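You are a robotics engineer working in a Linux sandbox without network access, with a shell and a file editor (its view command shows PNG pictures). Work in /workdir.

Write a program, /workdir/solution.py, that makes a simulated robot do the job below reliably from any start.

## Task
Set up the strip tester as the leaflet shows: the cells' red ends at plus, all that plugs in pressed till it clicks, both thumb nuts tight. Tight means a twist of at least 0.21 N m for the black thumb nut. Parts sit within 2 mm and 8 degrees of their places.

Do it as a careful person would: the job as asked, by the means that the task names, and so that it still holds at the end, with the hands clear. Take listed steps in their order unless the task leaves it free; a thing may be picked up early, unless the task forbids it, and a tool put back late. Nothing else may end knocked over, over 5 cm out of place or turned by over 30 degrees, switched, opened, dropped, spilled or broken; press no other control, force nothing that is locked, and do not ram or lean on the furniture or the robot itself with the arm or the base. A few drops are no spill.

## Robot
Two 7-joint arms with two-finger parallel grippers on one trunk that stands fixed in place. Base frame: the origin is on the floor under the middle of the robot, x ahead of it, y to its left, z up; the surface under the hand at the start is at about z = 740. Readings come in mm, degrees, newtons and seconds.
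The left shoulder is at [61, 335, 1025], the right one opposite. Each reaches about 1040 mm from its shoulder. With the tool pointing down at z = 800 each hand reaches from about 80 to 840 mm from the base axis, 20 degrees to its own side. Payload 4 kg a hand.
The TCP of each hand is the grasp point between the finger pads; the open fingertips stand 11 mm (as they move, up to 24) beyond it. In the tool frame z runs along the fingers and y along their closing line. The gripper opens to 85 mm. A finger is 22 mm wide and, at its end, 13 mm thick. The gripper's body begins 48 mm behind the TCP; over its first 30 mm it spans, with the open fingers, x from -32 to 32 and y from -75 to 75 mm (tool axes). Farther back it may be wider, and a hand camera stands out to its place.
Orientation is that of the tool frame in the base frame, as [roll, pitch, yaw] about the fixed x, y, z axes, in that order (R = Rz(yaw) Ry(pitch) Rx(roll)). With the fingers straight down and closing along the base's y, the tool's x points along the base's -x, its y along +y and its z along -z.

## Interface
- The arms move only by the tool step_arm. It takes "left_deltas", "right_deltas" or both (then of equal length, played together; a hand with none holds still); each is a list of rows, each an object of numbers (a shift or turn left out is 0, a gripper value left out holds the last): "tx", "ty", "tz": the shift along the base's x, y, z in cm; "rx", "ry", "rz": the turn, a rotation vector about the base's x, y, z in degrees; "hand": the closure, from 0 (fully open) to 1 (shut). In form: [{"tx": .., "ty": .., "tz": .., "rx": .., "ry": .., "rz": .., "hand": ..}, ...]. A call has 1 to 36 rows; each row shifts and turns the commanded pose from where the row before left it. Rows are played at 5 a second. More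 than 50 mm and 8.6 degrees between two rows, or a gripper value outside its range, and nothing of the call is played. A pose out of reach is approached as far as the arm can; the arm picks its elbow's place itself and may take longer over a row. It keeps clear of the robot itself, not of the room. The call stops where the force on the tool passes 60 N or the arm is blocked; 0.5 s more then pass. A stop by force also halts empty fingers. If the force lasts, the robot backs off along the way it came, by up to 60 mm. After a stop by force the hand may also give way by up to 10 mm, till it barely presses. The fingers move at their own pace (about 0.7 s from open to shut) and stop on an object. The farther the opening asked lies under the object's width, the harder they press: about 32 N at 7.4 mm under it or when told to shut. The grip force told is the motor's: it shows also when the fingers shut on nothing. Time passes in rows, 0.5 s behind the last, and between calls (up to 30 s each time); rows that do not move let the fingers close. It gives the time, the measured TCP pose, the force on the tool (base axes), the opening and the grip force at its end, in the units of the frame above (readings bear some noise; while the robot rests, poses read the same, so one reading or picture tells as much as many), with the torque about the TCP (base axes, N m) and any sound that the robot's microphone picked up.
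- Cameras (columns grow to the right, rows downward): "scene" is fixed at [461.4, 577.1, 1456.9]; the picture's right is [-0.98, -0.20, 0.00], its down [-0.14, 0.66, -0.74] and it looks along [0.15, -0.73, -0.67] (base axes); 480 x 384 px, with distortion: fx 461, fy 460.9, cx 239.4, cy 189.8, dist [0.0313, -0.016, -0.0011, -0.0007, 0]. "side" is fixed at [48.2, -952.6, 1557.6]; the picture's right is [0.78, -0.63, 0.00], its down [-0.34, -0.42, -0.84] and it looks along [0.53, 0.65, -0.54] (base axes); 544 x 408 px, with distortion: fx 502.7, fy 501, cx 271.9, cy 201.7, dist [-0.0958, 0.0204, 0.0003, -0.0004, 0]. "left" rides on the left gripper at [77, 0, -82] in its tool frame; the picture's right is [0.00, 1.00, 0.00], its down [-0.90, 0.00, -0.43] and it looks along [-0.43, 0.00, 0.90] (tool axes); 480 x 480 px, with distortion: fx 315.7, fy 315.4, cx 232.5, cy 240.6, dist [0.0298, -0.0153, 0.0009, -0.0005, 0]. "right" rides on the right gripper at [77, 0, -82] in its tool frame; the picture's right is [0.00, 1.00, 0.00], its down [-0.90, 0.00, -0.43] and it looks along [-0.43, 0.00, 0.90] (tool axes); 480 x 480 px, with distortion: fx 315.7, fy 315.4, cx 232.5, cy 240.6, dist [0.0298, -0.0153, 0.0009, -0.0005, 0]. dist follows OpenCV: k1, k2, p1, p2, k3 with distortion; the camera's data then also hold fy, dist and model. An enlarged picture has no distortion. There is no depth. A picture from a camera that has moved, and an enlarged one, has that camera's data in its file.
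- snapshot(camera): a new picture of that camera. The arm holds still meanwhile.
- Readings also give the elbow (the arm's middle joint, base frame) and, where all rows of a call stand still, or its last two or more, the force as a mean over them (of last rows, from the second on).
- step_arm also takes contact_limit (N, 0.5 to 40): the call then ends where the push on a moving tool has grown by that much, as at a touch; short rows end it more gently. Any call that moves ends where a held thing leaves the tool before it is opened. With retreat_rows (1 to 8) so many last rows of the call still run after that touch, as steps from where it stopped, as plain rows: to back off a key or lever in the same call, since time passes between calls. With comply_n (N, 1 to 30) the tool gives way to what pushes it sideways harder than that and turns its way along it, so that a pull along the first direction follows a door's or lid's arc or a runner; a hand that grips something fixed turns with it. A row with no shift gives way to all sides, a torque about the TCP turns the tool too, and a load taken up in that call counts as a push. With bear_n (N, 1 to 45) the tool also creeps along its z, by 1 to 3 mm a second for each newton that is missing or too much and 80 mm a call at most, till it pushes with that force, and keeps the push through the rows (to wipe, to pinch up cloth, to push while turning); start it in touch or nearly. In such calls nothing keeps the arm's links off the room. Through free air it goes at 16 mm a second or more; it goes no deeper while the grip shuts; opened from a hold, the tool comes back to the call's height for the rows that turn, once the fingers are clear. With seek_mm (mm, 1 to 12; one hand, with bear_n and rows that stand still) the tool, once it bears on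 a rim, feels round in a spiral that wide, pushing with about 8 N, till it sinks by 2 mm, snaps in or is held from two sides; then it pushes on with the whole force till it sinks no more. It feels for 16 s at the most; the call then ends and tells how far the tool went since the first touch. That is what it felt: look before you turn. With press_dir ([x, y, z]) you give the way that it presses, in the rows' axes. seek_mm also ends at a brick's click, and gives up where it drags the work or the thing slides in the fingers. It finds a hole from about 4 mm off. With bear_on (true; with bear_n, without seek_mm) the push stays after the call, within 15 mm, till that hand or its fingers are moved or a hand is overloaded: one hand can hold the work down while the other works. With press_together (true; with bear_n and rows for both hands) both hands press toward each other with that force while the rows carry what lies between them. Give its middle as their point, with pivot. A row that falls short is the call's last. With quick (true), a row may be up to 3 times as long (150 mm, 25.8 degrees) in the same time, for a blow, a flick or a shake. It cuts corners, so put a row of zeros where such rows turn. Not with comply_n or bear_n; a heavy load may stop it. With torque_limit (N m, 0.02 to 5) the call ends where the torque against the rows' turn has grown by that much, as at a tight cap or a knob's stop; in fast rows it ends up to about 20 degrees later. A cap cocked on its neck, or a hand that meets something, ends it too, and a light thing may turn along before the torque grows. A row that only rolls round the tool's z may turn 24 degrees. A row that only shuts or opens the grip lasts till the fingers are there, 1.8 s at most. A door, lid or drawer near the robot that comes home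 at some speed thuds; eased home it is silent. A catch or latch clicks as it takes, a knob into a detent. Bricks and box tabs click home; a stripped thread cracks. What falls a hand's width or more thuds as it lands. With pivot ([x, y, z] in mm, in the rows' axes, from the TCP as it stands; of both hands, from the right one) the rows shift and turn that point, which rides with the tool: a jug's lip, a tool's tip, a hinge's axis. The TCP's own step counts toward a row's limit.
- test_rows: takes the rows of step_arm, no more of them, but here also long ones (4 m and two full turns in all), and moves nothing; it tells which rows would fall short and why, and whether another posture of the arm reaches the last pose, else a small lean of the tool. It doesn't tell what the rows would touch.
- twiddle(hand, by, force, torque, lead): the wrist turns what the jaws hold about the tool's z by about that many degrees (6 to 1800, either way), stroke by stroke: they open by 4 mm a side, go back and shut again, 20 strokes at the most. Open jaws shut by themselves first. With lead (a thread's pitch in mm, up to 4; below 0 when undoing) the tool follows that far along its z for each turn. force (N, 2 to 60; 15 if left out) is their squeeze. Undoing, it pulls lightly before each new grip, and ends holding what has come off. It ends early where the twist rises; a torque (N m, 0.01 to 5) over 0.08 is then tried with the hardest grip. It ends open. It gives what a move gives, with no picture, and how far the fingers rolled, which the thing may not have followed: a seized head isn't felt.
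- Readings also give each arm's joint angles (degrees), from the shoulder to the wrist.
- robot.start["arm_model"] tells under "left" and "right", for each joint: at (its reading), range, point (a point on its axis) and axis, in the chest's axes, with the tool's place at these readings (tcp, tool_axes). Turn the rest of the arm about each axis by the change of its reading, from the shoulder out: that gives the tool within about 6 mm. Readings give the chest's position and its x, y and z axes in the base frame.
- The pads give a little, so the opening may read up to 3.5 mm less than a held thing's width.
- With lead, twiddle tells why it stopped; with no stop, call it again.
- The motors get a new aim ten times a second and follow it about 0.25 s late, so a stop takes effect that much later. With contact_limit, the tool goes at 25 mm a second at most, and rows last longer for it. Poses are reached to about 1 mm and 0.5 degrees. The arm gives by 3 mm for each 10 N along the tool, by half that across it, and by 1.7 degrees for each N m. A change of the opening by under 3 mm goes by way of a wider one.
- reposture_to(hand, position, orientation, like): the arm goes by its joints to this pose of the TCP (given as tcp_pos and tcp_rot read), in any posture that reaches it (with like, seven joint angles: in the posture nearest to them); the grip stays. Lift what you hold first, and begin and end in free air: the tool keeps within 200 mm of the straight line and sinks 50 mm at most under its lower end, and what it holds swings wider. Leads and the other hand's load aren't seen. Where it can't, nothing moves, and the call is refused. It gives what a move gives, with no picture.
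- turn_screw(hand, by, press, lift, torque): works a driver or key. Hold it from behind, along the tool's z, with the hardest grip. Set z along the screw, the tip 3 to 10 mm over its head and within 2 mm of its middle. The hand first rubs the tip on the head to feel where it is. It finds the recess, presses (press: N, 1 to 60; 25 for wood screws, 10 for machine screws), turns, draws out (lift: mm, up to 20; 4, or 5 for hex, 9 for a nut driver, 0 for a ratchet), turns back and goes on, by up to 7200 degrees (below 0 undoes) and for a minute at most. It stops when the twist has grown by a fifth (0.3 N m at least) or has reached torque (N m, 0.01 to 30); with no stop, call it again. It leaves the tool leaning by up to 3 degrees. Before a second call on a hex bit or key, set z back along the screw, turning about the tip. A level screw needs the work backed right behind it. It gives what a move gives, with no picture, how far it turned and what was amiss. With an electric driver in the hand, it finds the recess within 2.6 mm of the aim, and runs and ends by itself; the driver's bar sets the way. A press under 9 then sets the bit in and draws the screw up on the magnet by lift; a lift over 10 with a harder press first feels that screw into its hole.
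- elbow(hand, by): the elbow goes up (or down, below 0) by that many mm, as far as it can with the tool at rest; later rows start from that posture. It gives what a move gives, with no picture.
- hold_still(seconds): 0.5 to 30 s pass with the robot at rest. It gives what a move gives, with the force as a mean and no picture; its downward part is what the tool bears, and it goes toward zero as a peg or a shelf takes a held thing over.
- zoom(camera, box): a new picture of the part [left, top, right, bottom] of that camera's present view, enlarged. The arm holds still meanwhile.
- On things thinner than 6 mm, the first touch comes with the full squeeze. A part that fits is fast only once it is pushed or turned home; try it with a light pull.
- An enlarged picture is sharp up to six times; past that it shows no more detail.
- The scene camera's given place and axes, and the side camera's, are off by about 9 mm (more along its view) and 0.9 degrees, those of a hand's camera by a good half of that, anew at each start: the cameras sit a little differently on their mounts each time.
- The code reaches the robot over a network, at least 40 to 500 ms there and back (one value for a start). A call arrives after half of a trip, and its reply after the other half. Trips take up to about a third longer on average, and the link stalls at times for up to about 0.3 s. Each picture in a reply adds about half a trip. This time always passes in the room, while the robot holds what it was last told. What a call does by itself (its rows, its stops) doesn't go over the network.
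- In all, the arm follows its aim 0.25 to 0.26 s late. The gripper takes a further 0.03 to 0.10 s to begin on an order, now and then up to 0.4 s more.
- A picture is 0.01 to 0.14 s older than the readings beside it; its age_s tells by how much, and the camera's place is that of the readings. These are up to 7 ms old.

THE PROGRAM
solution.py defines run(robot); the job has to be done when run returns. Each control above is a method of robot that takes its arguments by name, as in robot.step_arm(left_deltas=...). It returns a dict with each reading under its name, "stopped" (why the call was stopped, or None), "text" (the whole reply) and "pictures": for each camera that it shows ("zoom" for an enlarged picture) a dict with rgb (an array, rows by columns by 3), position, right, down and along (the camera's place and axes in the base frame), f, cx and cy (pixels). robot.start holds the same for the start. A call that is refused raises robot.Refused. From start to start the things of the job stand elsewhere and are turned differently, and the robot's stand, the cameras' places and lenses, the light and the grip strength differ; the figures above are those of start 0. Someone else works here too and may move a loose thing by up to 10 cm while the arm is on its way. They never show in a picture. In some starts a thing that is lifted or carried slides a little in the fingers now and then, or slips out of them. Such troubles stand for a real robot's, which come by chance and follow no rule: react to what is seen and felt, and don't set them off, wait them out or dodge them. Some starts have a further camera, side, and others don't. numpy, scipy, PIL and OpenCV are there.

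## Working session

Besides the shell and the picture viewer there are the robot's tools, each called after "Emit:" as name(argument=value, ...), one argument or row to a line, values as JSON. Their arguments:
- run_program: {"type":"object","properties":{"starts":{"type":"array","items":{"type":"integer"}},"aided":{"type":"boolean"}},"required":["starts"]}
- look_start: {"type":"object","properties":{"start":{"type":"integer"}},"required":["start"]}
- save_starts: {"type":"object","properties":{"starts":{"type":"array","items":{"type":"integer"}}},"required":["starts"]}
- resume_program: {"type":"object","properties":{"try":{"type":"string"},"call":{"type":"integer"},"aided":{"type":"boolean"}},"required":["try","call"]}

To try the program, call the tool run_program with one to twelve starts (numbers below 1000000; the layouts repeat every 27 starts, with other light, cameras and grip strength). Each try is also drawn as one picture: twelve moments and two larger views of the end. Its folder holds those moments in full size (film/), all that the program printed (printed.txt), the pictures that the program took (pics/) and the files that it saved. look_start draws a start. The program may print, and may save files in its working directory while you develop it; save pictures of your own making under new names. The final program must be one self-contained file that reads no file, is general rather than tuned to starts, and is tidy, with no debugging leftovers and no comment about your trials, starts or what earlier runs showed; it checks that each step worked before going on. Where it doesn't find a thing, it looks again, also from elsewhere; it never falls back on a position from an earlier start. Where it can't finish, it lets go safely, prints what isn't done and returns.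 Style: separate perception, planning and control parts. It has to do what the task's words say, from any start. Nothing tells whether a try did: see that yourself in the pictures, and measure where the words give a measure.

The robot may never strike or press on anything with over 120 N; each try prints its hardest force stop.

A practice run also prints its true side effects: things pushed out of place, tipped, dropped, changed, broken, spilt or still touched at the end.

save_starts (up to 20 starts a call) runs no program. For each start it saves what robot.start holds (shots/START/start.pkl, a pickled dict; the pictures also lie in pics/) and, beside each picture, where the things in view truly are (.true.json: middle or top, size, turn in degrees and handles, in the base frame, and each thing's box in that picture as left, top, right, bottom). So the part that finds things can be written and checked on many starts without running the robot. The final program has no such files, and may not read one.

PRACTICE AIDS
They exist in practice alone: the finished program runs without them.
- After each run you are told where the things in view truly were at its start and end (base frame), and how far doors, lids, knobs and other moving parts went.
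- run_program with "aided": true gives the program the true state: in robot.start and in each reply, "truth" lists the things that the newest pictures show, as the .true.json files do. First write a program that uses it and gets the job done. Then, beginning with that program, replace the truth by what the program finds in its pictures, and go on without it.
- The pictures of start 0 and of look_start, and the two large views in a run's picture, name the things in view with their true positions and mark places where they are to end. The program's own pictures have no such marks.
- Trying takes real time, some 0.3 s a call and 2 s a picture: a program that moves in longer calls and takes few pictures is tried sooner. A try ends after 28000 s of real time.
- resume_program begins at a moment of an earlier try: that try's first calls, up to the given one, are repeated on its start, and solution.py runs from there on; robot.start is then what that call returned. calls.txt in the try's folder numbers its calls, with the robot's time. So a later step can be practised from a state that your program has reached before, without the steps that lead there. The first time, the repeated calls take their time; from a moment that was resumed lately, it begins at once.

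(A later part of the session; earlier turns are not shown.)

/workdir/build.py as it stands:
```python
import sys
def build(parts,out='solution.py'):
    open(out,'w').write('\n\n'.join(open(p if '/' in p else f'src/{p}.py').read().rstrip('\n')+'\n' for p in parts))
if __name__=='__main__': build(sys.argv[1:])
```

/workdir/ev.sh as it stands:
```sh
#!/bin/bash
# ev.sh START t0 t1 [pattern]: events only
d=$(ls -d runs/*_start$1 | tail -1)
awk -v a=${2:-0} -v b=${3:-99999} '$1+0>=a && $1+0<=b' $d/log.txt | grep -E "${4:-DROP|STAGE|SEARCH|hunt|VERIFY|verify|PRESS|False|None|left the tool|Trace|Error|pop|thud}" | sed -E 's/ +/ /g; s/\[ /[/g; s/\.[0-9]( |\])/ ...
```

View /workdir/v/a.png

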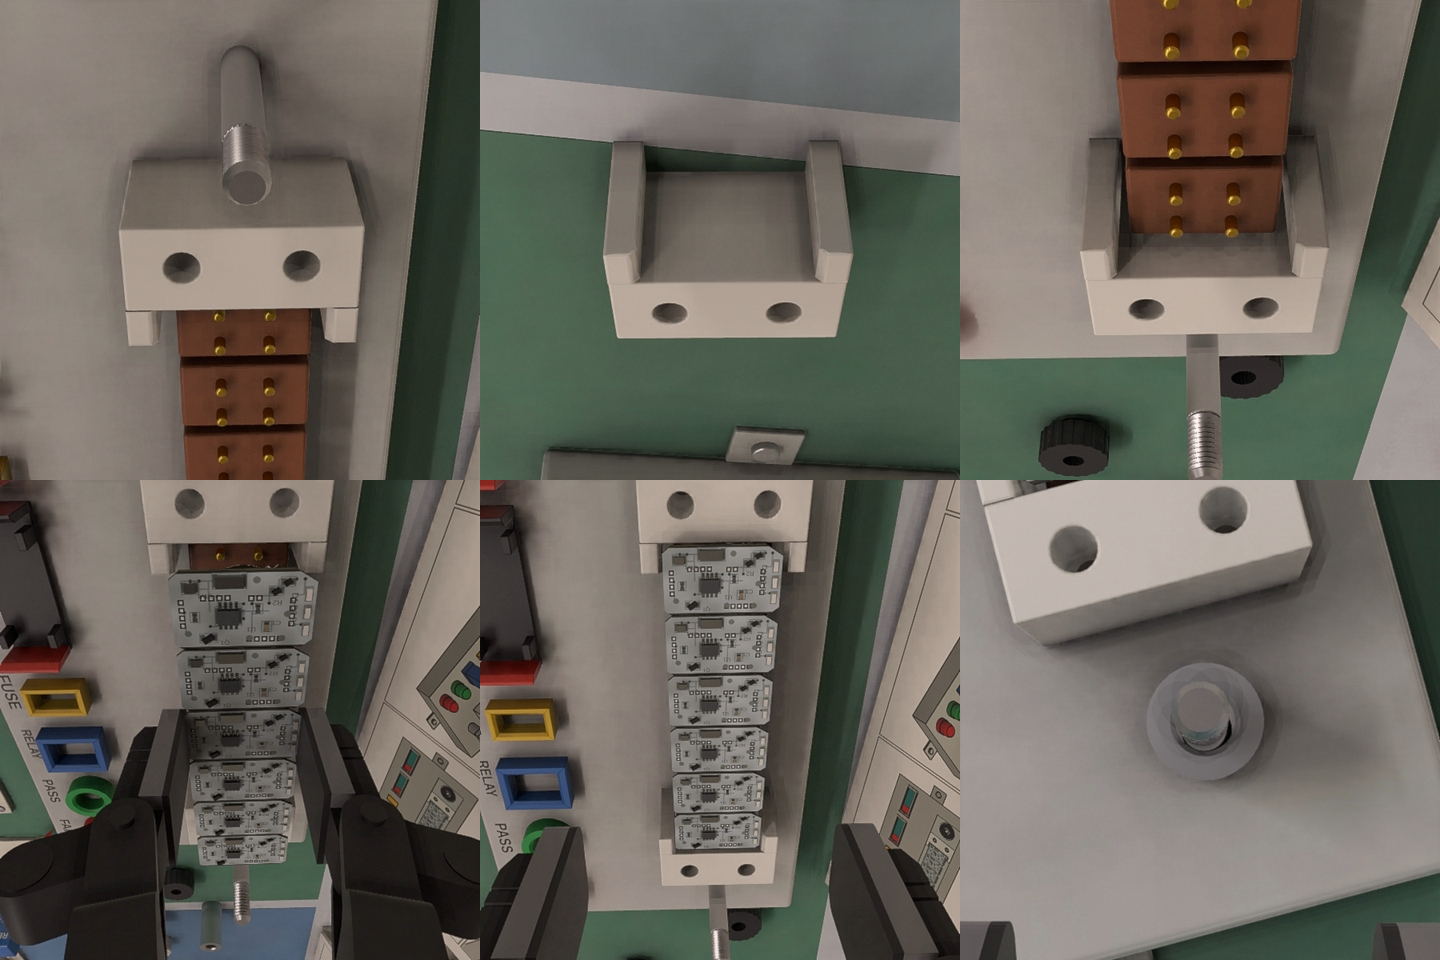

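```bash
cd /workdir && ./ev.sh 205 0 9999 'TAKE|SEARCH|hunt|VERIFY|verify|PRESS|False|None|left the tool|Trace|Error|pop|thud|SET_DOWN|TIGHTEN' 150 | sed -E 's/STOP:stopped in row [0-9]+ \((left|right) hand\)://' | awk '{print}' | cut -c1-150
```

```text
 11 REPOSTURE_TO [array([-31.2, 7.4, -8.2, 101.7, 1.0, 70.8, 133])] None
 54 TAKE <move 1 R <block [382 -128 752] t0 h15 s0.85> pick [382 -128 775] y-75 l[0 0] w30 to [659 -37 775] fit>
 105 TAKE <move 1 R <block [355 41 752] t0 h15 s0.79> pick [356 37 774] y-75 l[0 0] w30 to [659 -58 775] fit>
 130 TAKE <move 1 R <block [427 31 752] t0 h125 s0.76> pick [424 29 774] y-145 l[0 0] w30 to [659 -79 775] fit>
 154 TAKE <move 1 R <block [570 -359 752] t0 h72 s0.78> pick [566 -357 774] y162 l[0 0] w30 to [659 -100 775] fit>
 182 TAKE <move 1 R <block [553 115 752] t0 h106 s0.73> pick [549 114 774] y-164 l[0 0] w30 to [659 -121 775] fit>
 208 TAKE <move 2 R <block [554 172 752] t0 h92 s0.69> pick [550 172 774] y-178 l[0 0] w30 to [659 -142 775] fit>
 235 TAKE <move 0 R <stop [608 175 756] t0 h-125 s0.82> pick [606 172 772] y-125 l[6 8] w48 to [659 -160 774] fit>
 266 TAKE <move 1 R <stop [675 116 756] t0 h-9 s0.88> pick [674 116 771] y171 l[20 -3] w48 to [659 -20 774] fit>
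 313 TAKE <move 1 R <strip [485 -165 754] t0 h-90 s0.76> pick [485 -155 774] y-90 l[0 0] w34 to [659 -90 800] fit>
 338 TAKE <move 0 R <sleeve [386 -312 756] t0 h2 s0.82> pick [385 -316 775] y-103 l[-2 -10] w17 to [659 -194 790] fit>
 370 TAKE <move 19 R <sleeve [782 -153 756] t0 h-2 s0.33> pick [770 -148 792] y142 l[28 -12] w18 to None STAGE>
 412 hunt#0 v49+4 r12 11s <sleeve [804 -139 821] t53 h-88 s0.46> <sleeve [790 -162 805] t80 h1 s0.42> <sleeve [773 -133 751] t71 h-75 s0.41>
 412 examine -> False
 412 SEARCH sleeve [782 -153 756]
 435 hunt#1 v53+4 r160 30s <sleeve [659 -39 813] t97 h89 s0.50> <sleeve [789 -170 748] t90 h4 s0.39> <sleeve [950 -117 748] t90 h-7 s0.32>
 475 hunt#2 v57+4 r12 12s <sleeve [658 -39 812] t100 h92 s0.48>
 475 examine -> False
 499 hunt#3 v61+4 r12 11s <sleeve [791 -164 801] t93 h176 s0.38> <sleeve [776 -176 747] t84 h-175 s0.36> <sleeve [808 -176 748] t90 h3 s0.34>
 499 examine -> False
 521 hunt#4 v65+4 r160 33s <sleeve [580 -141 791] t80 h-84 s0.46> <sleeve [658 -142 812] t86 h-90 s0.45> <sleeve [581 -107 789] t93 h-93 s0.35>
 562 hunt#5 v69+4 r12 14s <sleeve [574 -134 792] t116 h-170 s0.46>
 562 examine -> False
 588 hunt#6 v73+4 r12 15s
 588 examine -> False
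 615 hunt#7 v77+4 r160 32s <sleeve [658 -135 811] t91 h-91 s0.58> <sleeve [761 26 748] t90 h4 s0.52> <sleeve [580 -129 790] t86 h-85 s0.46>
 655 hunt#8 v81+4 r12 13s <sleeve [659 -136 810] t95 h-98 s0.43>
 655 examine -> False
 679 hunt#9 v85+4 r12 11s <sleeve [761 26 748] t90 h4 s0.53> <sleeve [770 3 748] t90 h105 s0.39> <sleeve [766 52 756] t0 h-2 s0.36>
 679 examine -> False
 703 hunt#10 v89+4 r160 25s <sleeve [532 -541 754] t74 h-109 s0.44> <sleeve [622 -548 748] t90 h-0 s0.43> <sleeve [514 -322 751] t87 h2 s0.38>
 739 hunt#11 v93+4 r12 10s <sleeve [534 -541 748] t90 h90 s0.59> <sleeve [534 -561 748] t90 h89 s0.46>
 739 take -> None
 739 TAKE <move 19 R <sleeve [534 -541 748] t90 h90 s0.59> pick [534 -538 779] y90 l[0 -30] w34 to None STAGE>
 783 SET_DOWN R <sleeve [-13 -8 29] t91 h-0 s0.64> None
 804 hunt#12 v98+4 r35 16s <sleeve [408 -185 754] t97 h-63 s0.46> <sleeve [388 -205 748] t90 h-155 s0.44> <sleeve [425 -235 753] t116 h-44 s0.39>
 804 examine -> False
 804 SEARCH sleeve [405 -185 752]
 829 hunt#13 v102+4 r160 26s <sleeve [349 -72 756] t0 h-119 s0.72> <sleeve [407 -186 755] t80 h106 s0.44> <sleeve [479 -337 748] t90 h117 s0.42>
 867 hunt#14 v106+4 r12 10s <sleeve [349 -72 756] t0 h-3 s0.90>
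 867 hunt#15 v102+4 r160 15s <cell [461 -239 747] t0 h-54 s0.30>
 904 hunt#16 v110+4 r12 9s <cell [460 -240 747] t0 h-51 s0.46>
 904 examine -> False
 904 TAKE <move 0 R <sleeve [349 -72 756] t0 h-3 s0.90> pick [346 -68 775] y132 l[-7 7] w17 to [659 13 790] fit>
 941 TAKE <move 0 R <plate [484 49 755] t2 h90 s0.91> pick [484 49 770] y90 l[2 0] w48 to [659 -90 807] fit>
 966 TAKE <move 0 R <nut [621 -395 747] t0 h0 s0.76> pick [619 -403 768] y75 l[0 0] w28 to [659 -194 830] fit>
 992 TIGHTEN <nut [659 -194 830] t0 h-0 s1.00>
1094 TAKE <move 0 R <nut [569 -271 747] t0 h1 s0.79> pick [570 -267 769] y-104 l[2 10] w28 to [659 13 830] fit>
1118 TIGHTEN <nut [659 13 830] t0 h-0 s1.00>
1227 TAKE <move 2 R <cell [499 -303 751] t1 h-90 s0.77> pick [498 -303 773] y-90 l[1 0] w14 to [581 -50 784] fit>
1250 hunt#17 v129+4 r12 9s <cell [501 -303 755] t106 h-84 s0.64>
1250 take -> None
1250 TAKE <move 1 R <cell [501 -303 755] t106 h-84 s0.64> pick [502 -305 776] y-84 l[-2 3] w14 to [581 -50 784] fit>
1270 SEARCH cell [502 -304 755]
1282 hunt#18 v134+4 r160 12s <cell [500 -303 756] t116 h-87 s0.40> <cell [462 -238 747] t0 h-49 s0.31>
1308 hunt#19 v138+4 r12 8s <cell [501 -303 755] t37 h-86 s0.57>
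1331 hunt#20 v142+4 r12 9s <cell [462 -240 747] t0 h-48 s0.56>
1331 examine -> False
1354 hunt#21 v146+4 r160 12s <cell [500 -303 756] t54 h-86 s0.40> <cell [462 -237 756] t24 h-58 s0.35>
1382 hunt#22 v150+4 r12 8s <cell [501 -304 754] t87 h-87 s0.59>
1404 hunt#23 v154+4 r12 9s <cell [461 -239 747] t0 h-51 s0.43>
1404 examine -> False
1427 hunt#24 v158+4 r160 9s
1448 hunt#25 v162+4 r160 26s
1486 hunt#26 v166+4 r160 26s
1526 hunt#27 v170+4 r160 27s
1566 hunt#28 v174+4 r160 11s
1588 hunt#29 v178+4 r160 27s
1626 hunt#30 v182+4 r160 26s
1626 take -> None
1626 TAKE <move 3 R <cell [501 -304 754] t87 h-87 s0.59> pick [499 -296 775] y-87 l[5 -21] w14 to [581 15 784] fit>
1659 take -> None
1659 TAKE <move 3 R <cell [500 -304 754] t87 h-91 s0.59> pick [499 -297 775] y-91 l[3 -21] w14 to [581 -50 784] fit>
1670 SEARCH cell [500 -305 754]
1686 hunt#31 v188+4 r160 10s <cell [499 -305 753] t122 h-89 s0.45> <cell [461 -239 747] t0 h-54 s0.38>
1710 hunt#32 v192+4 r12 8s <cell [501 -303 755] t26 h-83 s0.63>
1733 hunt#33 v196+4 r12 8s <cell [460 -241 747] t90 h-50 s0.53>
1733 examine -> False
1755 hunt#34 v200+4 r160 12s <cell [461 -238 754] t34 h-58 s0.42> <cell [501 -305 752] t14 h-84 s0.37>
1782 hunt#35 v204+4 r12 8s <cell [460 -240 747] t60 h-53 s0.53>
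1782 examine -> False
1804 hunt#36 v208+4 r12 7s <cell [501 -305 753] t87 h-85 s0.62>
1825 hunt#37 v212+4 r160 9s
1846 hunt#38 v216+4 r160 23s
1881 hunt#39 v220+4 r160 25s
1919 hunt#40 v224+4 r160 27s
1958 hunt#41 v228+4 r160 10s
1978 hunt#42 v232+4 r160 26s
2014 hunt#43 v236+4 r160 26s
2014 take -> None
2014 TAKE <move 8 R <cell [501 -305 753] t87 h-85 s0.62> pick [506 -307 775] y-86 l[-13 5] w14 to [581 15 784] fit>
2053 SEARCH cell [500 -306 753]
2066 hunt#44 v241+4 r160 12s <cell [499 -305 751] t5 h-90 s0.43> <cell [461 -240 747] t0 h-54 s0.36>
2094 hunt#45 v245+4 r12 8s <cell [500 -303 754] t75 h-87 s0.61>
2116 REPOSTURE_TO [array([-30.9, 7.6, -8.0, 101.6, 1.1, 71.1, 132])] None
```

View /workdir/runs/024_start205/film.png

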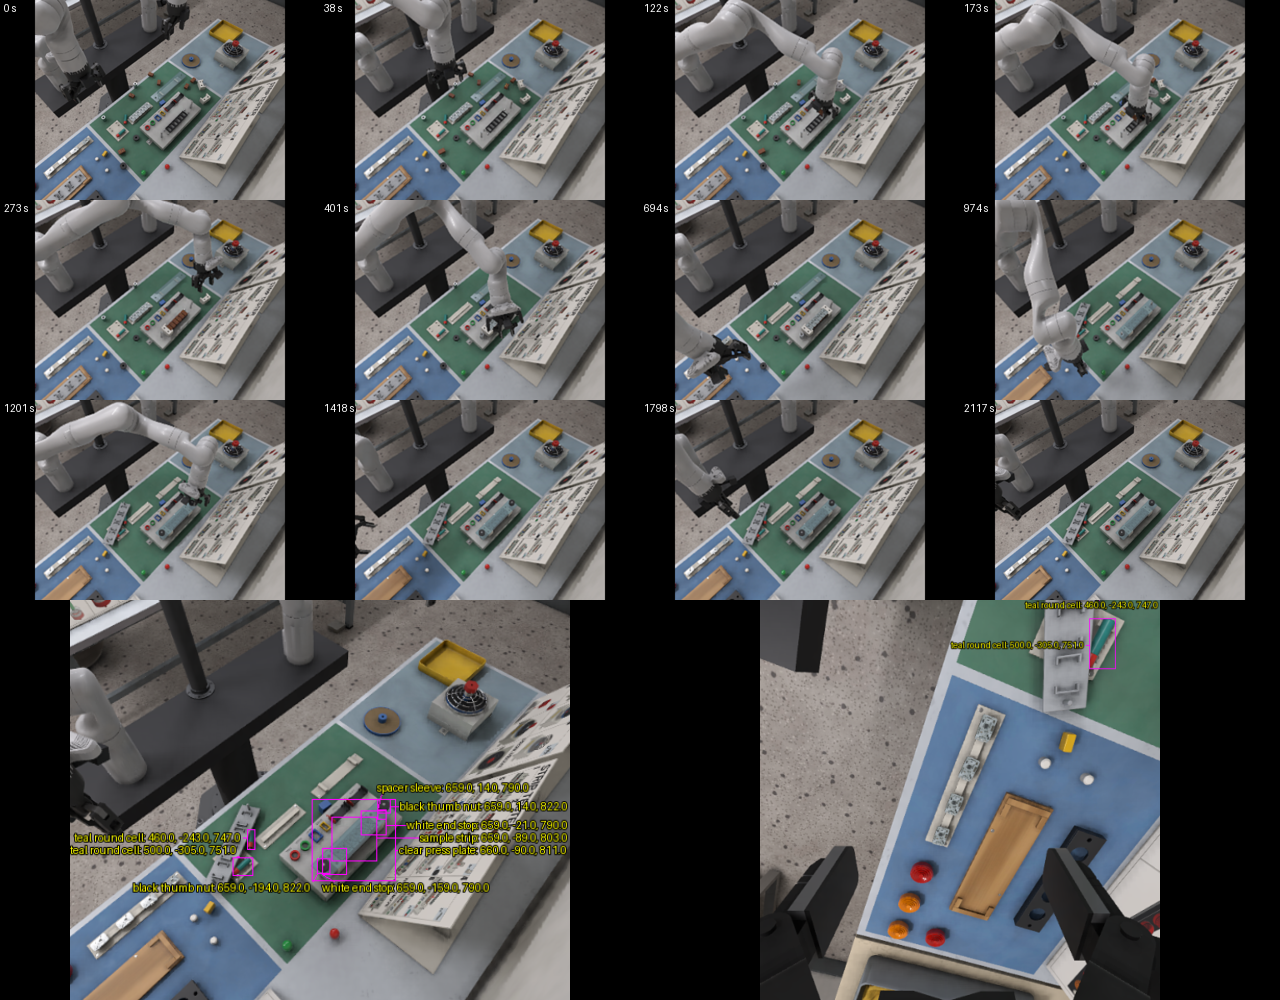

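```bash
cd /workdir && wc -l src/* && cat mk.sh ev.sh sh.sh sub.py && ls runs | tail -30
```

```text
    11 src/p0_head.py
   471 src/p10_job.py
   223 src/p1_geometry.py
   208 src/p2_hand.py
   190 src/p3_kit.py
   184 src/p4_vision.py
   105 src/p5_tester.py
   255 src/p6_parts.py
   187 src/p6b_hunt.py
   125 src/p7_bench.py
   299 src/p8_plan.py
   160 src/p8b_route.py
   110 src/p9_rig.py
    86 src/x_debug.py
    18 src/x_drop.py
    40 src/x_e1.py
    89 src/x_lib.py
     1 src/x_model.py
    18 src/x_pop.py
    35 src/x_survey.py
    17 src/x_t1.py
  2832 total
#!/bin/bash
cd /workdir; python3 build.py p0_head p1_geometry p2_hand p3_kit p4_vision p5_tester p6_parts p6b_hunt p7_bench p8_plan p8b_route p9_rig p10_job "$@" && python3 -c "import solution" && (python3 -m pyflakes solution.py 2>/dev/null | grep -v redefinition; true)
#!/bin/bash
# ev.sh START t0 t1 [pattern]: events only
d=$(ls -d runs/*_start$1 | tail -1)
awk -v a=${2:-0} -v b=${3:-99999} '$1+0>=a && $1+0<=b' $d/log.txt | grep -E "${4:-DROP|STAGE|SEARCH|hunt|VERIFY|verify|PRESS|False|None|left the tool|Trace|Error|pop|thud}" | sed -E 's/ +/ /g; s/\[ /[/g; s/\.[0-9]( |\])/\1/g; s/probe |spacer |sample |press |thumb |end //g' | cut -c1-${5:-170}
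#!/bin/bash
# sh.sh run t0 t1
d=$(ls -d runs/*_start$1 | tail -1); [ -d "runs/$1" ] && d=runs/$1
awk -v a=$2 -v b=$3 '$1+0>=a && $1+0<=b' $d/log.txt | grep -v 'contact_limit=6 *$' | sed -E 's/stopped in row ([0-9]+) \((left|right) hand\):/r\1/; s/contact_limit/cl/; s/ +/ /g; s/\[ /[/g; s/\]\[[-0-9. ]*\] F/] F/' | cut -c1-${4:-190}
def sub(f,*pairs):
    s=open(f).read()
    for a,b in zip(pairs[::2],pairs[1::2]):
        assert s.count(a)==1,(f,a,s.count(a))
        s=s.replace(a,b)
    open(f,'w').write(s)
def cut(f,a,b,new):
    s=open(f).read();i=s.index(a);j=s.index(b,i) if b else len(s)
    open(f,'w').write(s[:i]+new+s[j:])
020_start180
020_start183
020_start186
020_start188
021_start186
022_start166
023_start163
023_start170
023_start172
023_start177
023_start178
023_start179
023_start181
023_start182
023_start184
023_start185
023_start187
023_start189
024_start190
024_start192
024_start197
024_start198
024_start199
024_start201
024_start203
024_start204
024_start205
024_start206
024_start211
024_start216
```

```bash
cd /workdir && cat src/p10_job.py
```

```text
# ======================================================================================
# Control: the job
# ======================================================================================

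TIGHT = 0.21
MOST_TRIES = 16
MOST_SCANS = 24


class Job:
    """Surveys the bench and fits the parts in the leaflet's order, checking each."""

    def __init__(self, robot):
        self.rig = Rig(robot)
        self.arms = self.rig.arms
        self.bench = None
        self.busy = None
        self.shaken = False
        self.scans = 0

    # ---- Getting about

    def park(self, arm, held=None, afresh=False):
        """Take an arm home, and see that it has its usual posture there. Gives whether it got there."""
        if not arm.twisted:
            self.rig.follow(arm, route(Relief(self.bench), arm, arm.home, *bulk([arm.opening], held)))
        if arm.pose.gap(arm.home)[0] > 100:
            way = [arm.aim, arm.aim.raised(arm.home.p[2] - arm.aim.p[2]), Pose(arm.home.p + [60, -100 * arm.side, 0], arm.aim.R)]
            self.rig.follow(arm, [arm.drawn_in(pose) for pose in in_rows(way, 30)])
        self.rig.untangle(arm, afresh)
        return arm.pose.gap(arm.home)[0] < 100

    def employ(self, arm):
        """Have only this arm out over the bench."""
        if self.busy not in (None, arm) and not (self.park(self.busy) or self.park(self.busy)):
            raise Trouble(f"the {self.busy.name} arm could not be taken out of the way")
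        self.busy = arm

    def travel(self, arm, goal, opening=None, held=None, relief=None):
        """Move through free air to a goal, if need be by way of a fresh posture. Gives whether the hand got there."""
        relief = relief or Relief(self.bench)
        points, pads = bulk([arm.opening, opening or arm.opening], held)
        for again in (False, True):
            if again or arm.twisted:
                self.park(arm, held, True)
            if self.rig.follow(arm, route(relief, arm, goal, points, pads), opening):
                return False
            distance, angle = arm.pose.gap(arm.drawn_in(goal))
            if distance < 5 and angle < 3:
                return True
        arm.shunned.append(goal)
        return False

    # ---- Looking

    def survey(self):
        """Find the tester, calibrate the hand cameras on it, and map the parts and the clutter."""
        guess = rough_tester([View(picture) for picture in self.rig.robot.start["pictures"].values()])
        for attempt in range(3):
            if attempt or guess is None:
                for arm in self.arms:
                    self.rig.glide(arm, arm.home.shifted([-60 * attempt, 0, 0]))
                guess = rough_tester(self.rig.room_views())
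            if guess is None:
                continue
            rows, closeups, scouts = self.sweep(guess)
            views = [view for row in rows for view in row]
            tester = calibrate(views + closeups, guess)
            if tester:
                break
        else:
            raise Trouble("the tester was not found")
        white_balance(views, tester)
        self.bench = bench = Bench(tester)
        bench.add_loose(find_parts(views, tester.apply(SEARCH_MIDDLE), SEARCH_HALF, bench.missing, bench.fixed))
        bench.fixtures = find_parts(views, tester.apply([-170, 0, 0]), (110, 290), dict.fromkeys(HOLDERS, 1),
                                    bench.fixed + bench.loose)
        bench.map_clutter(np.vstack([stereo_points(a, b) for row in rows + scouts for a, b in zip(row, row[1:])]))

    def sweep(self, tester):
        """Take the survey's pictures: rows of views of the table, close views of the tester, and pairs of the leaflets."""
        def look(arm, station, *zoom):
            self.rig.glide(arm, station)
            return self.rig.picture(arm, *zoom)

        rows, closeups, scouts = [], [], []
        for arm in self.arms:
            self.rig.glide(arm, arm.home)
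            self.rig.untangle(arm)
        for arm in self.arms:
            near, far = survey_stations(arm, tester)
            rows.append([look(arm, station) for station in near])
            closeups.append(look(arm, tester_station(arm, tester), tester.apply([0, -20, 0]), 130))
            rows.append([look(arm, station) for station in far])
            scouts.append([look(arm, station) for station in scout_stations(arm, tester)])
            self.rig.glide(arm, arm.home)
            self.rig.untangle(arm)
        return rows, closeups, scouts

    def look_round(self, target, radius=None):
        """Pictures of a point from several sides: whole views, or enlarged to a radius about it."""
        relief, views = Relief(self.bench), []
        arm = min(self.arms, key=lambda arm: vantage(relief, arm, target, -UP, 300)[1] + (arm is not self.busy))
        self.employ(arm)
        for sight in [(0.1, 0.35, -1), (0.45, 0, -1), (0.1, -0.35, -1), (-0.2, 0, -1)]:
            pose, cost = vantage(relief, arm, target, sight, 300)
            if np.isfinite(cost):
                self.travel(arm, pose, FULL_OPENING, relief=relief)
                views.append(self.rig.picture(arm, target, radius))
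        return views

    def examine(self, part, reach=12):
        """Look closely for a loose part within reach of where it's thought to be. Gives whether it was found and entered."""
        bench, views = self.bench, self.look_round(part.centre, part.kind.shape.radius + reach + 6)
        found = likeliest(part.kind, views, part.centre, reach, bench.ground(), bench.solid, [part.pose])
        if found and found[0].score > SURE:
            found[0].examined = True
            bench.add_loose(found[:1])
            return True
        return False

    def verify(self, part):
        """Whether close pictures from several sides show a part sitting at its place on the tester."""
        views = self.look_round(part.centre, part.kind.shape.radius + 12)
        seen = refit(part, views, self.blockers(part), [1.5, 1.5, 1.5, 2, 2, 2], (2, 1.2, 0.8))
        return seen.score > 0.85 * SURE and seen.sits_at(part.pose, 3.5 if part.kind.clicks else 2.7, 5)

    def search(self, kind, near):
        """Look for the missing parts of a kind: at the open places near a point, round that point, then all over the table."""
        bench = self.bench
        for other, place in next(filter(None, open_places(bench))):
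            part = Part(kind, place)
            if other is kind and bench.missing[kind] and np.linalg.norm((place.p - near)[:2]) < 35 and self.verify(part):
                part.slack = kind.clicks or kind is NUT
                bench.fitted.append(part)
        spots = [bench.tester.pose.apply([x, y, 0]) for x in (-160, 60) for y in (-330, -110, 110, 330)]
        for spot in [near] + sorted(spots, key=lambda spot: np.linalg.norm(spot - near)):
            if bench.missing[kind]:
                self.scan(np.r_[spot[:2], TABLE + 20])

    def scan(self, spot):
        """Look round a spot: check the loose parts that should be there, and enter the missing ones that are."""
        self.scans += 1
        if self.scans > MOST_SCANS:
            raise Trouble("the search led nowhere")
        bench, views = self.bench, self.look_round(spot)
        for part in list(bench.loose):
            if np.linalg.norm((part.centre - spot)[:2]) < 110 and len(views_of(part, views)) > 2:
                seen = settle(part, views, self.blockers(part))
                if seen.score < 1.25 * FOUND:
                    bench.loose.remove(part)
                elif seen.score > SURE and not seen.sits_at(part.pose, 1.5, 3):
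                    bench.loose[bench.loose.index(part)] = seen
        for sought in bench.missing:
            found = likeliest(sought, views, spot, 160, bench.ground(), bench.solid)
            for part in found[:2]:
                if bench.missing[sought] and part.score > 0.75 * found[0].score:
                    self.examine(part)

    def blockers(self, part):
        """The things that may hide a part."""
        return [thing.placed for thing in self.bench.solid if thing is not part]

    def sight(self, arm, part, spread, reaches):
        """A part as a close picture from where the hand is shows it."""
        view = self.rig.picture(arm, part.centre, max(part.kind.shape.radius + 20, 40))
        return refit(part, [view], self.blockers(part), spread, reaches)

    # ---- Handling

    def approach(self, move, opening):
        """Bring the open fingers just over a part, by a close look at it. Gives the part as seen and the pick, or None."""
        arm, part, bench = move.arm, move.part, self.bench
        relief, points = Relief(bench), bulk([opening])[0]
        self.employ(arm)
        if not self.travel(arm, hover(relief, arm, move.pick, points), opening, relief=relief):
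            return None
        seen = self.sight(arm, part, [3, 3, 0, 0, 0, 6], (3, 2, 1.2, 0.8))
        if seen.score < PLAIN and not part.examined:
            bench.loose.remove(part)
            if seen.score < 0.7 * FOUND or not self.examine(seen):
                self.search(part.kind, part.centre)
            return None
        if seen.score < SURE:
            seen = part
        distance, angle = seen.pose.gap(part.pose)
        pick = seen.pose @ part.pose.inverse() @ move.pick
        bench.loose[bench.loose.index(part)], seen.examined = seen, part.examined
        rise = np.clip(relief.shortfall(pick, points, 7) + 8, 25, 70)
        if distance < 3 and angle < 4 and self.travel(arm, pick.shifted(rise * way_out(pick)), relief=relief):
            return seen, pick
        return None

    def take(self, move):
        """Pick up a part. Gives it with its pose in the tool's frame, or None."""
        arm, rig = move.arm, self.rig
        opening = roomy_opening(Relief(self.bench, move.part), move.pick, move.width)
        part, pick = self.approach(move, opening) or (None, None)
        if not part:
            return None
        self.bench.loose.remove(part)
        start, ceiling = arm.aim, pick.p[2] + np.ptp(part.corners[:, 2]) / 10
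        for stride in (5, 2, 2, 2):
            if rig.slide(arm, pick, stride, contact_limit=5) or arm.pose.gap(pick)[0] < 1.8 and arm.pose.p[2] < ceiling:
                break
        if arm.pose.gap(pick)[0] < 3:
            rig.follow(arm, [0])
            held = Held(part.kind, arm.pose.inverse() @ part.pose, part.score, None if move.goal else arm.opening)
            held.examined = part.examined
            if arm.opening > 2.5 and abs(arm.opening - held.width) < 3:
                stuck = rig.slide(arm, arm.aim.raised(6), 3, contact_limit=12) or rig.slide(arm, arm.aim.raised(22), 9)
                if rig.still_holds(arm, held) and not stuck or arm.pose.p[2] > pick.p[2] + 20:
                    return held
        rig.release(arm, opening, start.p - arm.aim.p)
        for either in self.arms:
            either.shunned += [pick, pick @ Pose(R=about_z(180))]
        self.search(part.kind, part.centre)
        return None

    def bring(self, arm, held, goal, fitting):
        """Carry a part to just over a goal and see how it sits in the fingers.

        Gives the part as held and the tool pose that puts it at the goal; that is None if it can't be done.
        """
        kind, relief, examined, held = held.kind, Relief(self.bench), held.examined, held.squared()
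        snug = Relief(self.bench, sleeved=[goal]) if fitting and kind is SLEEVE else relief
        for _ in range(2):
            cost, tool = holding_stance(snug, arm, held, goal, fitting)
            if not self.rig.still_holds(arm, held) or cost > 2 * BLOCKED:
                return held, None
            cargo = held.pose.apply(kind.shape.points)
            above = tool.raised(max(kind.lead * fitting + 18, relief.shortfall(tool, cargo, 5) + 14))
            arrived = self.travel(arm, above, held=held, relief=relief)
            if not (self.rig.still_holds(arm, held) and arrived):
                return held, None
            seen = seen_in_hand(held, self.rig.picture(arm, arm.pose.apply(held.centre), max(kind.shape.radius + 12, 30)))
            if seen.score < SURE:
                return held, tool if examined or not fitting else None
            distance, angle = seen.pose.gap(held.pose)
            tool, held = tool @ held.pose @ seen.pose.inverse(), seen
            if distance < 3 and angle < 4:
                break
        return held, tool

    def insert(self, arm, held, tool, goal):
        """Lower the held part to the tool pose that puts it at a goal. Gives whether it went home."""
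        rig, kind = self.rig, held.kind
        tipped = Part(kind, goal).corners[:, 2].min() - Part(kind, tool @ held.pose).corners[:, 2].min()

        def short():
            return arm.pose.p[2] - tool.p[2] - np.clip(tipped, 0, 2)

        def home():
            return "snap" in rig.sounds and short() < 7 if kind.clicks else short() < 2.5

        def lower(aside=0.0):
            """From just over the rim, make up for the arm's error and come down till something is touched."""
            arm.settle(None)
            line = tool.shifted(aside * self.bench.tester.pose.R[:, 0])
            way = [arm.aim, line.raised(kind.lead + 3), line.raised(-3)]
            rig.follow(arm, [arm.drawn_in(pose) for pose in in_rows(way, 2.5, 2)], contact_limit=4)

        rig.heard("snap")
        rig.slide(arm, tool.raised(kind.lead + 4), 4, contact_limit=4)
        lower()
        if kind is STRIP:
            # Rubbing round on the pins would work the blocks loose, so the strip is lifted for each new try.
            for aside in (1.3, -1.3, 0.0):
                if rig.still_holds(arm, held) and short() > 1.6:
                    lower(aside)
        elif rig.still_holds(arm, held) and not home() and (kind.clicks or short() > kind.lead - 3):
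            rig.seek(arm, 10, 4)
        if rig.still_holds(arm, held) and not home():
            rig.slide(arm, arm.aim.raised(-max(short(), 0) - 8), 1.5, contact_limit=16 if kind.clicks else 7)
        if kind is CELL and home():
            rig.slide(arm, arm.aim.raised(-max(short(), 0) - 4), 1, contact_limit=8)
        return home()

    def let_go(self, arm, held):
        """Open the fingers and draw them off the part. Gives the part where it was left."""
        part, tool = Part(held.kind, arm.pose @ held.pose), arm.pose
        opening = roomy_opening(Relief(self.bench, sleeved=[part.pose] * (held.kind is SLEEVE)), tool, held.width)
        self.bench.loose.append(part)
        height = np.clip(Relief(self.bench).shortfall(tool, bulk([opening])[0], 7) + 5, 15, 60)
        self.rig.release(arm, opening, height * way_out(tool))
        self.bench.loose.remove(part)
        return part

    def set_down(self, arm, held, rest=None):
        """Put the held part on the table: in a given pose if that can be done, else on any free spot as it is held."""
        tool = None
        if rest:
            held, tool = self.bring(arm, held, rest, False)
        for _ in range(3):
            if tool is None:
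                tool = spare_stance(self.bench, arm, held)
                tool = tool if tool and self.travel(arm, tool.raised(30), held=held) else None
                self.rig.still_holds(arm, held)
        if tool is None:
            raise Trouble(f"the {held.kind.name} could not be put down")
        self.rig.slide(arm, tool.raised(-12), 2.5, contact_limit=3)
        part = self.let_go(arm, Held(held.kind, held.pose, held.score, arm.opening))
        flat = laid_flat(part.kind, part.pose)
        if flat and rest:
            self.bench.add_loose([Part(part.kind, flat)])
        elif not self.examine(part, 35):
            self.search(part.kind, part.centre)

    def fit(self, arm, held, goal):
        """Fit the held part to its place and check it. Where it doesn't go home, put it down."""
        for _ in range(2):
            held, tool = self.bring(arm, held, goal, True)
            if tool is None:
                break
            if self.insert(arm, held, tool, goal):
                self.let_go(arm, held)
                part = Part(held.kind, goal)
                part.slack = part.kind is NUT
                return self.inspect(arm, part, tool)
            self.rig.slide(arm, tool.raised(held.kind.lead + 18), 5)
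        self.set_down(arm, held)

    def inspect(self, arm, part, tool):
        """See whether a part that was let go at a tool pose sits in its place. If so, enter it as fitted; else find it."""
        bench = self.bench
        bench.fitted.append(part)
        self.travel(arm, hover(Relief(bench), arm, tool, bulk([arm.opening])[0]))
        seen = self.sight(arm, part, [1.5, 1.5, 0, 0, 0, 2], (2, 1.2, 0.8))
        if not (seen.score > SURE and seen.sits_at(part.pose, 2.2, 4) or self.verify(part)):
            bench.fitted.remove(part)
            self.search(part.kind, part.centre)

    def press(self, part):
        """Press a fitted part home with the shut fingertips."""
        arm, tool = pressing_stance(Relief(self.bench, part), self.arms, part)
        part.slack = False
        if arm:
            self.employ(arm)
            if self.travel(arm, tool.raised(15), 0.1):
                self.rig.slide(arm, tool.raised(-8), 2, contact_limit=11)
                self.rig.slide(arm, tool.raised(20), 10)

    def tighten(self, nut):
        """Run a thumb nut down its post stroke by stroke, and turn it tight."""
        rig, bench = self.rig, self.bench
        down = nut.pose.raised(-NUT_TRAVEL)
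        arm, stroke = nut_stroke(Relief(bench, nut), self.arms, down, self.busy)
        if arm:
            self.employ(arm)
        if not (arm and self.travel(arm, stroke[0].raised(30), 38)):
            raise Trouble("a thumb nut is out of reach")
        rig.slide(arm, stroke[0].raised(1), 5, contact_limit=5)
        arc, stride = STROKE_STEP * (len(stroke) - 1), 24 if angle_between(stroke[0].R[:, 2], -UP) < 5 else 16

        def at(angle):
            return stroke[0].swung(about_z(-angle), down.p)

        def swing(first, last):
            return [at(angle) for angle in np.linspace(first, last, int(abs(last - first) / stride) + 2)[1:]]

        def reached():
            return (stroke[0].heading - arm.pose.heading + 20) % 360 - 20

        def comes_tight():
            """Turn on in small steps, aiming at a good margin; the more the pads slip, the less of it is asked."""
            rig.follow(arm, [0])
            for angle in np.arange(reached(), arc, 3)[1:16]:
                rig.follow(arm, [at(angle)])
                twists.append((arm.torque + np.cross(arm.pose.p - down.p, arm.force) / 1000)[2])
                margin = max(0.11 - 0.002 * len(twists), 0.035)
                if twists[-1] > TIGHT + 0.18 or np.mean(sorted(twists)[-2:]) > TIGHT + margin:
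                    return True
            return False

        twists = [0.0]
        for _ in range(int(1.6 * 360 * NUT_TRAVEL / THREAD_PITCH / arc) + 3):
            if rig.follow(arm, [24, *swing(0, arc)], quick=True, torque_limit=0.13) and comes_tight():
                rig.release(arm, 38, 30 * UP)
                bench.fitted.remove(nut)
                return self.inspect(arm, Part(NUT, down), arm.pose.raised(-30))
            rig.follow(arm, [38, *[pose.raised(1) for pose in swing(reached(), 0)]], quick=True)
        raise Trouble("a thumb nut did not come tight")

    # ---- The whole

    def carry_out(self, move):
        """Make a move. Where the part is lost on the way, find it again."""
        arm, kind = move.arm, move.part.kind
        try:
            held = self.take(move)
            if held:
                (self.fit if move.fitting else self.set_down)(arm, held, move.goal)
        except Lost:
            self.shaken = True
            self.rig.slide(arm, arm.aim.raised(30), 10)
            self.search(kind, arm.pose.p + fingertip(0) * arm.pose.R[:, 2])
        if self.rig.heard("pop"):
            self.bench.loosen((move.goal or move.pick).p)

    def audit(self):
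        """After a fall, check the fitted parts that nothing holds down yet."""
        fitted, self.shaken = self.bench.fitted, False
        if not any(part.kind is PLATE for part in fitted):
            for part in [part for part in fitted if part.kind in (STOP, STRIP)]:
                if not self.verify(part):
                    fitted.remove(part)
                    self.search(part.kind, part.centre)

    def advance(self):
        """Do what comes next: make a fitted part fast, clear the tester of a stray part, or fit the leaflet's next part."""
        bench = self.bench
        for part in bench.fitted:
            if part.slack and not bench.strays:
                return self.tighten(part) if part.kind is NUT else self.press(part)
        parts = bench.strays[:1]
        if parts:
            kind, self.shaken = parts[0].kind, True
            goals = [place for step in open_places(bench) for other, place in step if other is kind]
        elif self.shaken:
            return self.audit()
        else:
            kind, goals = next_places(bench)
            parts = [part for part in bench.loose if part.kind is kind]
        if not parts:
            self.search(kind, bench.tester.centre)
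            if bench.missing[kind] and not any(part.kind is kind for part in bench.loose):
                raise Trouble(f"the next {kind.name} was not found")
            return None
        move = best_move(bench, self.arms, parts, goals, self.busy, not bench.strays)
        if move is None:
            raise Trouble(f"no way to fit the next {kind.name} was found")
        return self.carry_out(move)

    def undone(self):
        """What is still to do, in words."""
        if not self.bench:
            return ["everything"]
        return ([f"{kind.name} (not fitted)" for step in open_places(self.bench) for kind, _ in step]
                + [f"{part.kind.name} (not fast)" for part in self.bench.fitted if part.slack])

    def do(self):
        """Do the job, for as long as it gets on."""
        self.survey()
        most = tries = 0
        while self.undone():
            if len(self.bench.fitted) > most:
                most, tries, self.scans = len(self.bench.fitted), 0, 0
                for arm in self.arms:
                    arm.shunned.clear()
            tries += 1
            if tries > MOST_TRIES:
                raise Trouble("the tries led nowhere")
            self.advance()

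    def finish(self):
        """Lay down what the hand may still hold, and take it clear of the bench."""
        arm = self.busy
        if arm:
            if arm.squeeze > 5 and arm.opening > 2.5:
                self.rig.slide(arm, arm.aim.raised(TABLE - arm.aim.p[2]), 5, contact_limit=3)
                self.rig.release(arm, arm.opening + 12, 40 * UP)
            self.park(arm)


def run(robot):
    job = Job(robot)
    try:
        job.do()
    except Exception as trouble:
        print(f"Stopped: {trouble}. Not done: {', '.join(job.undone())}.")
    job.finish()
```

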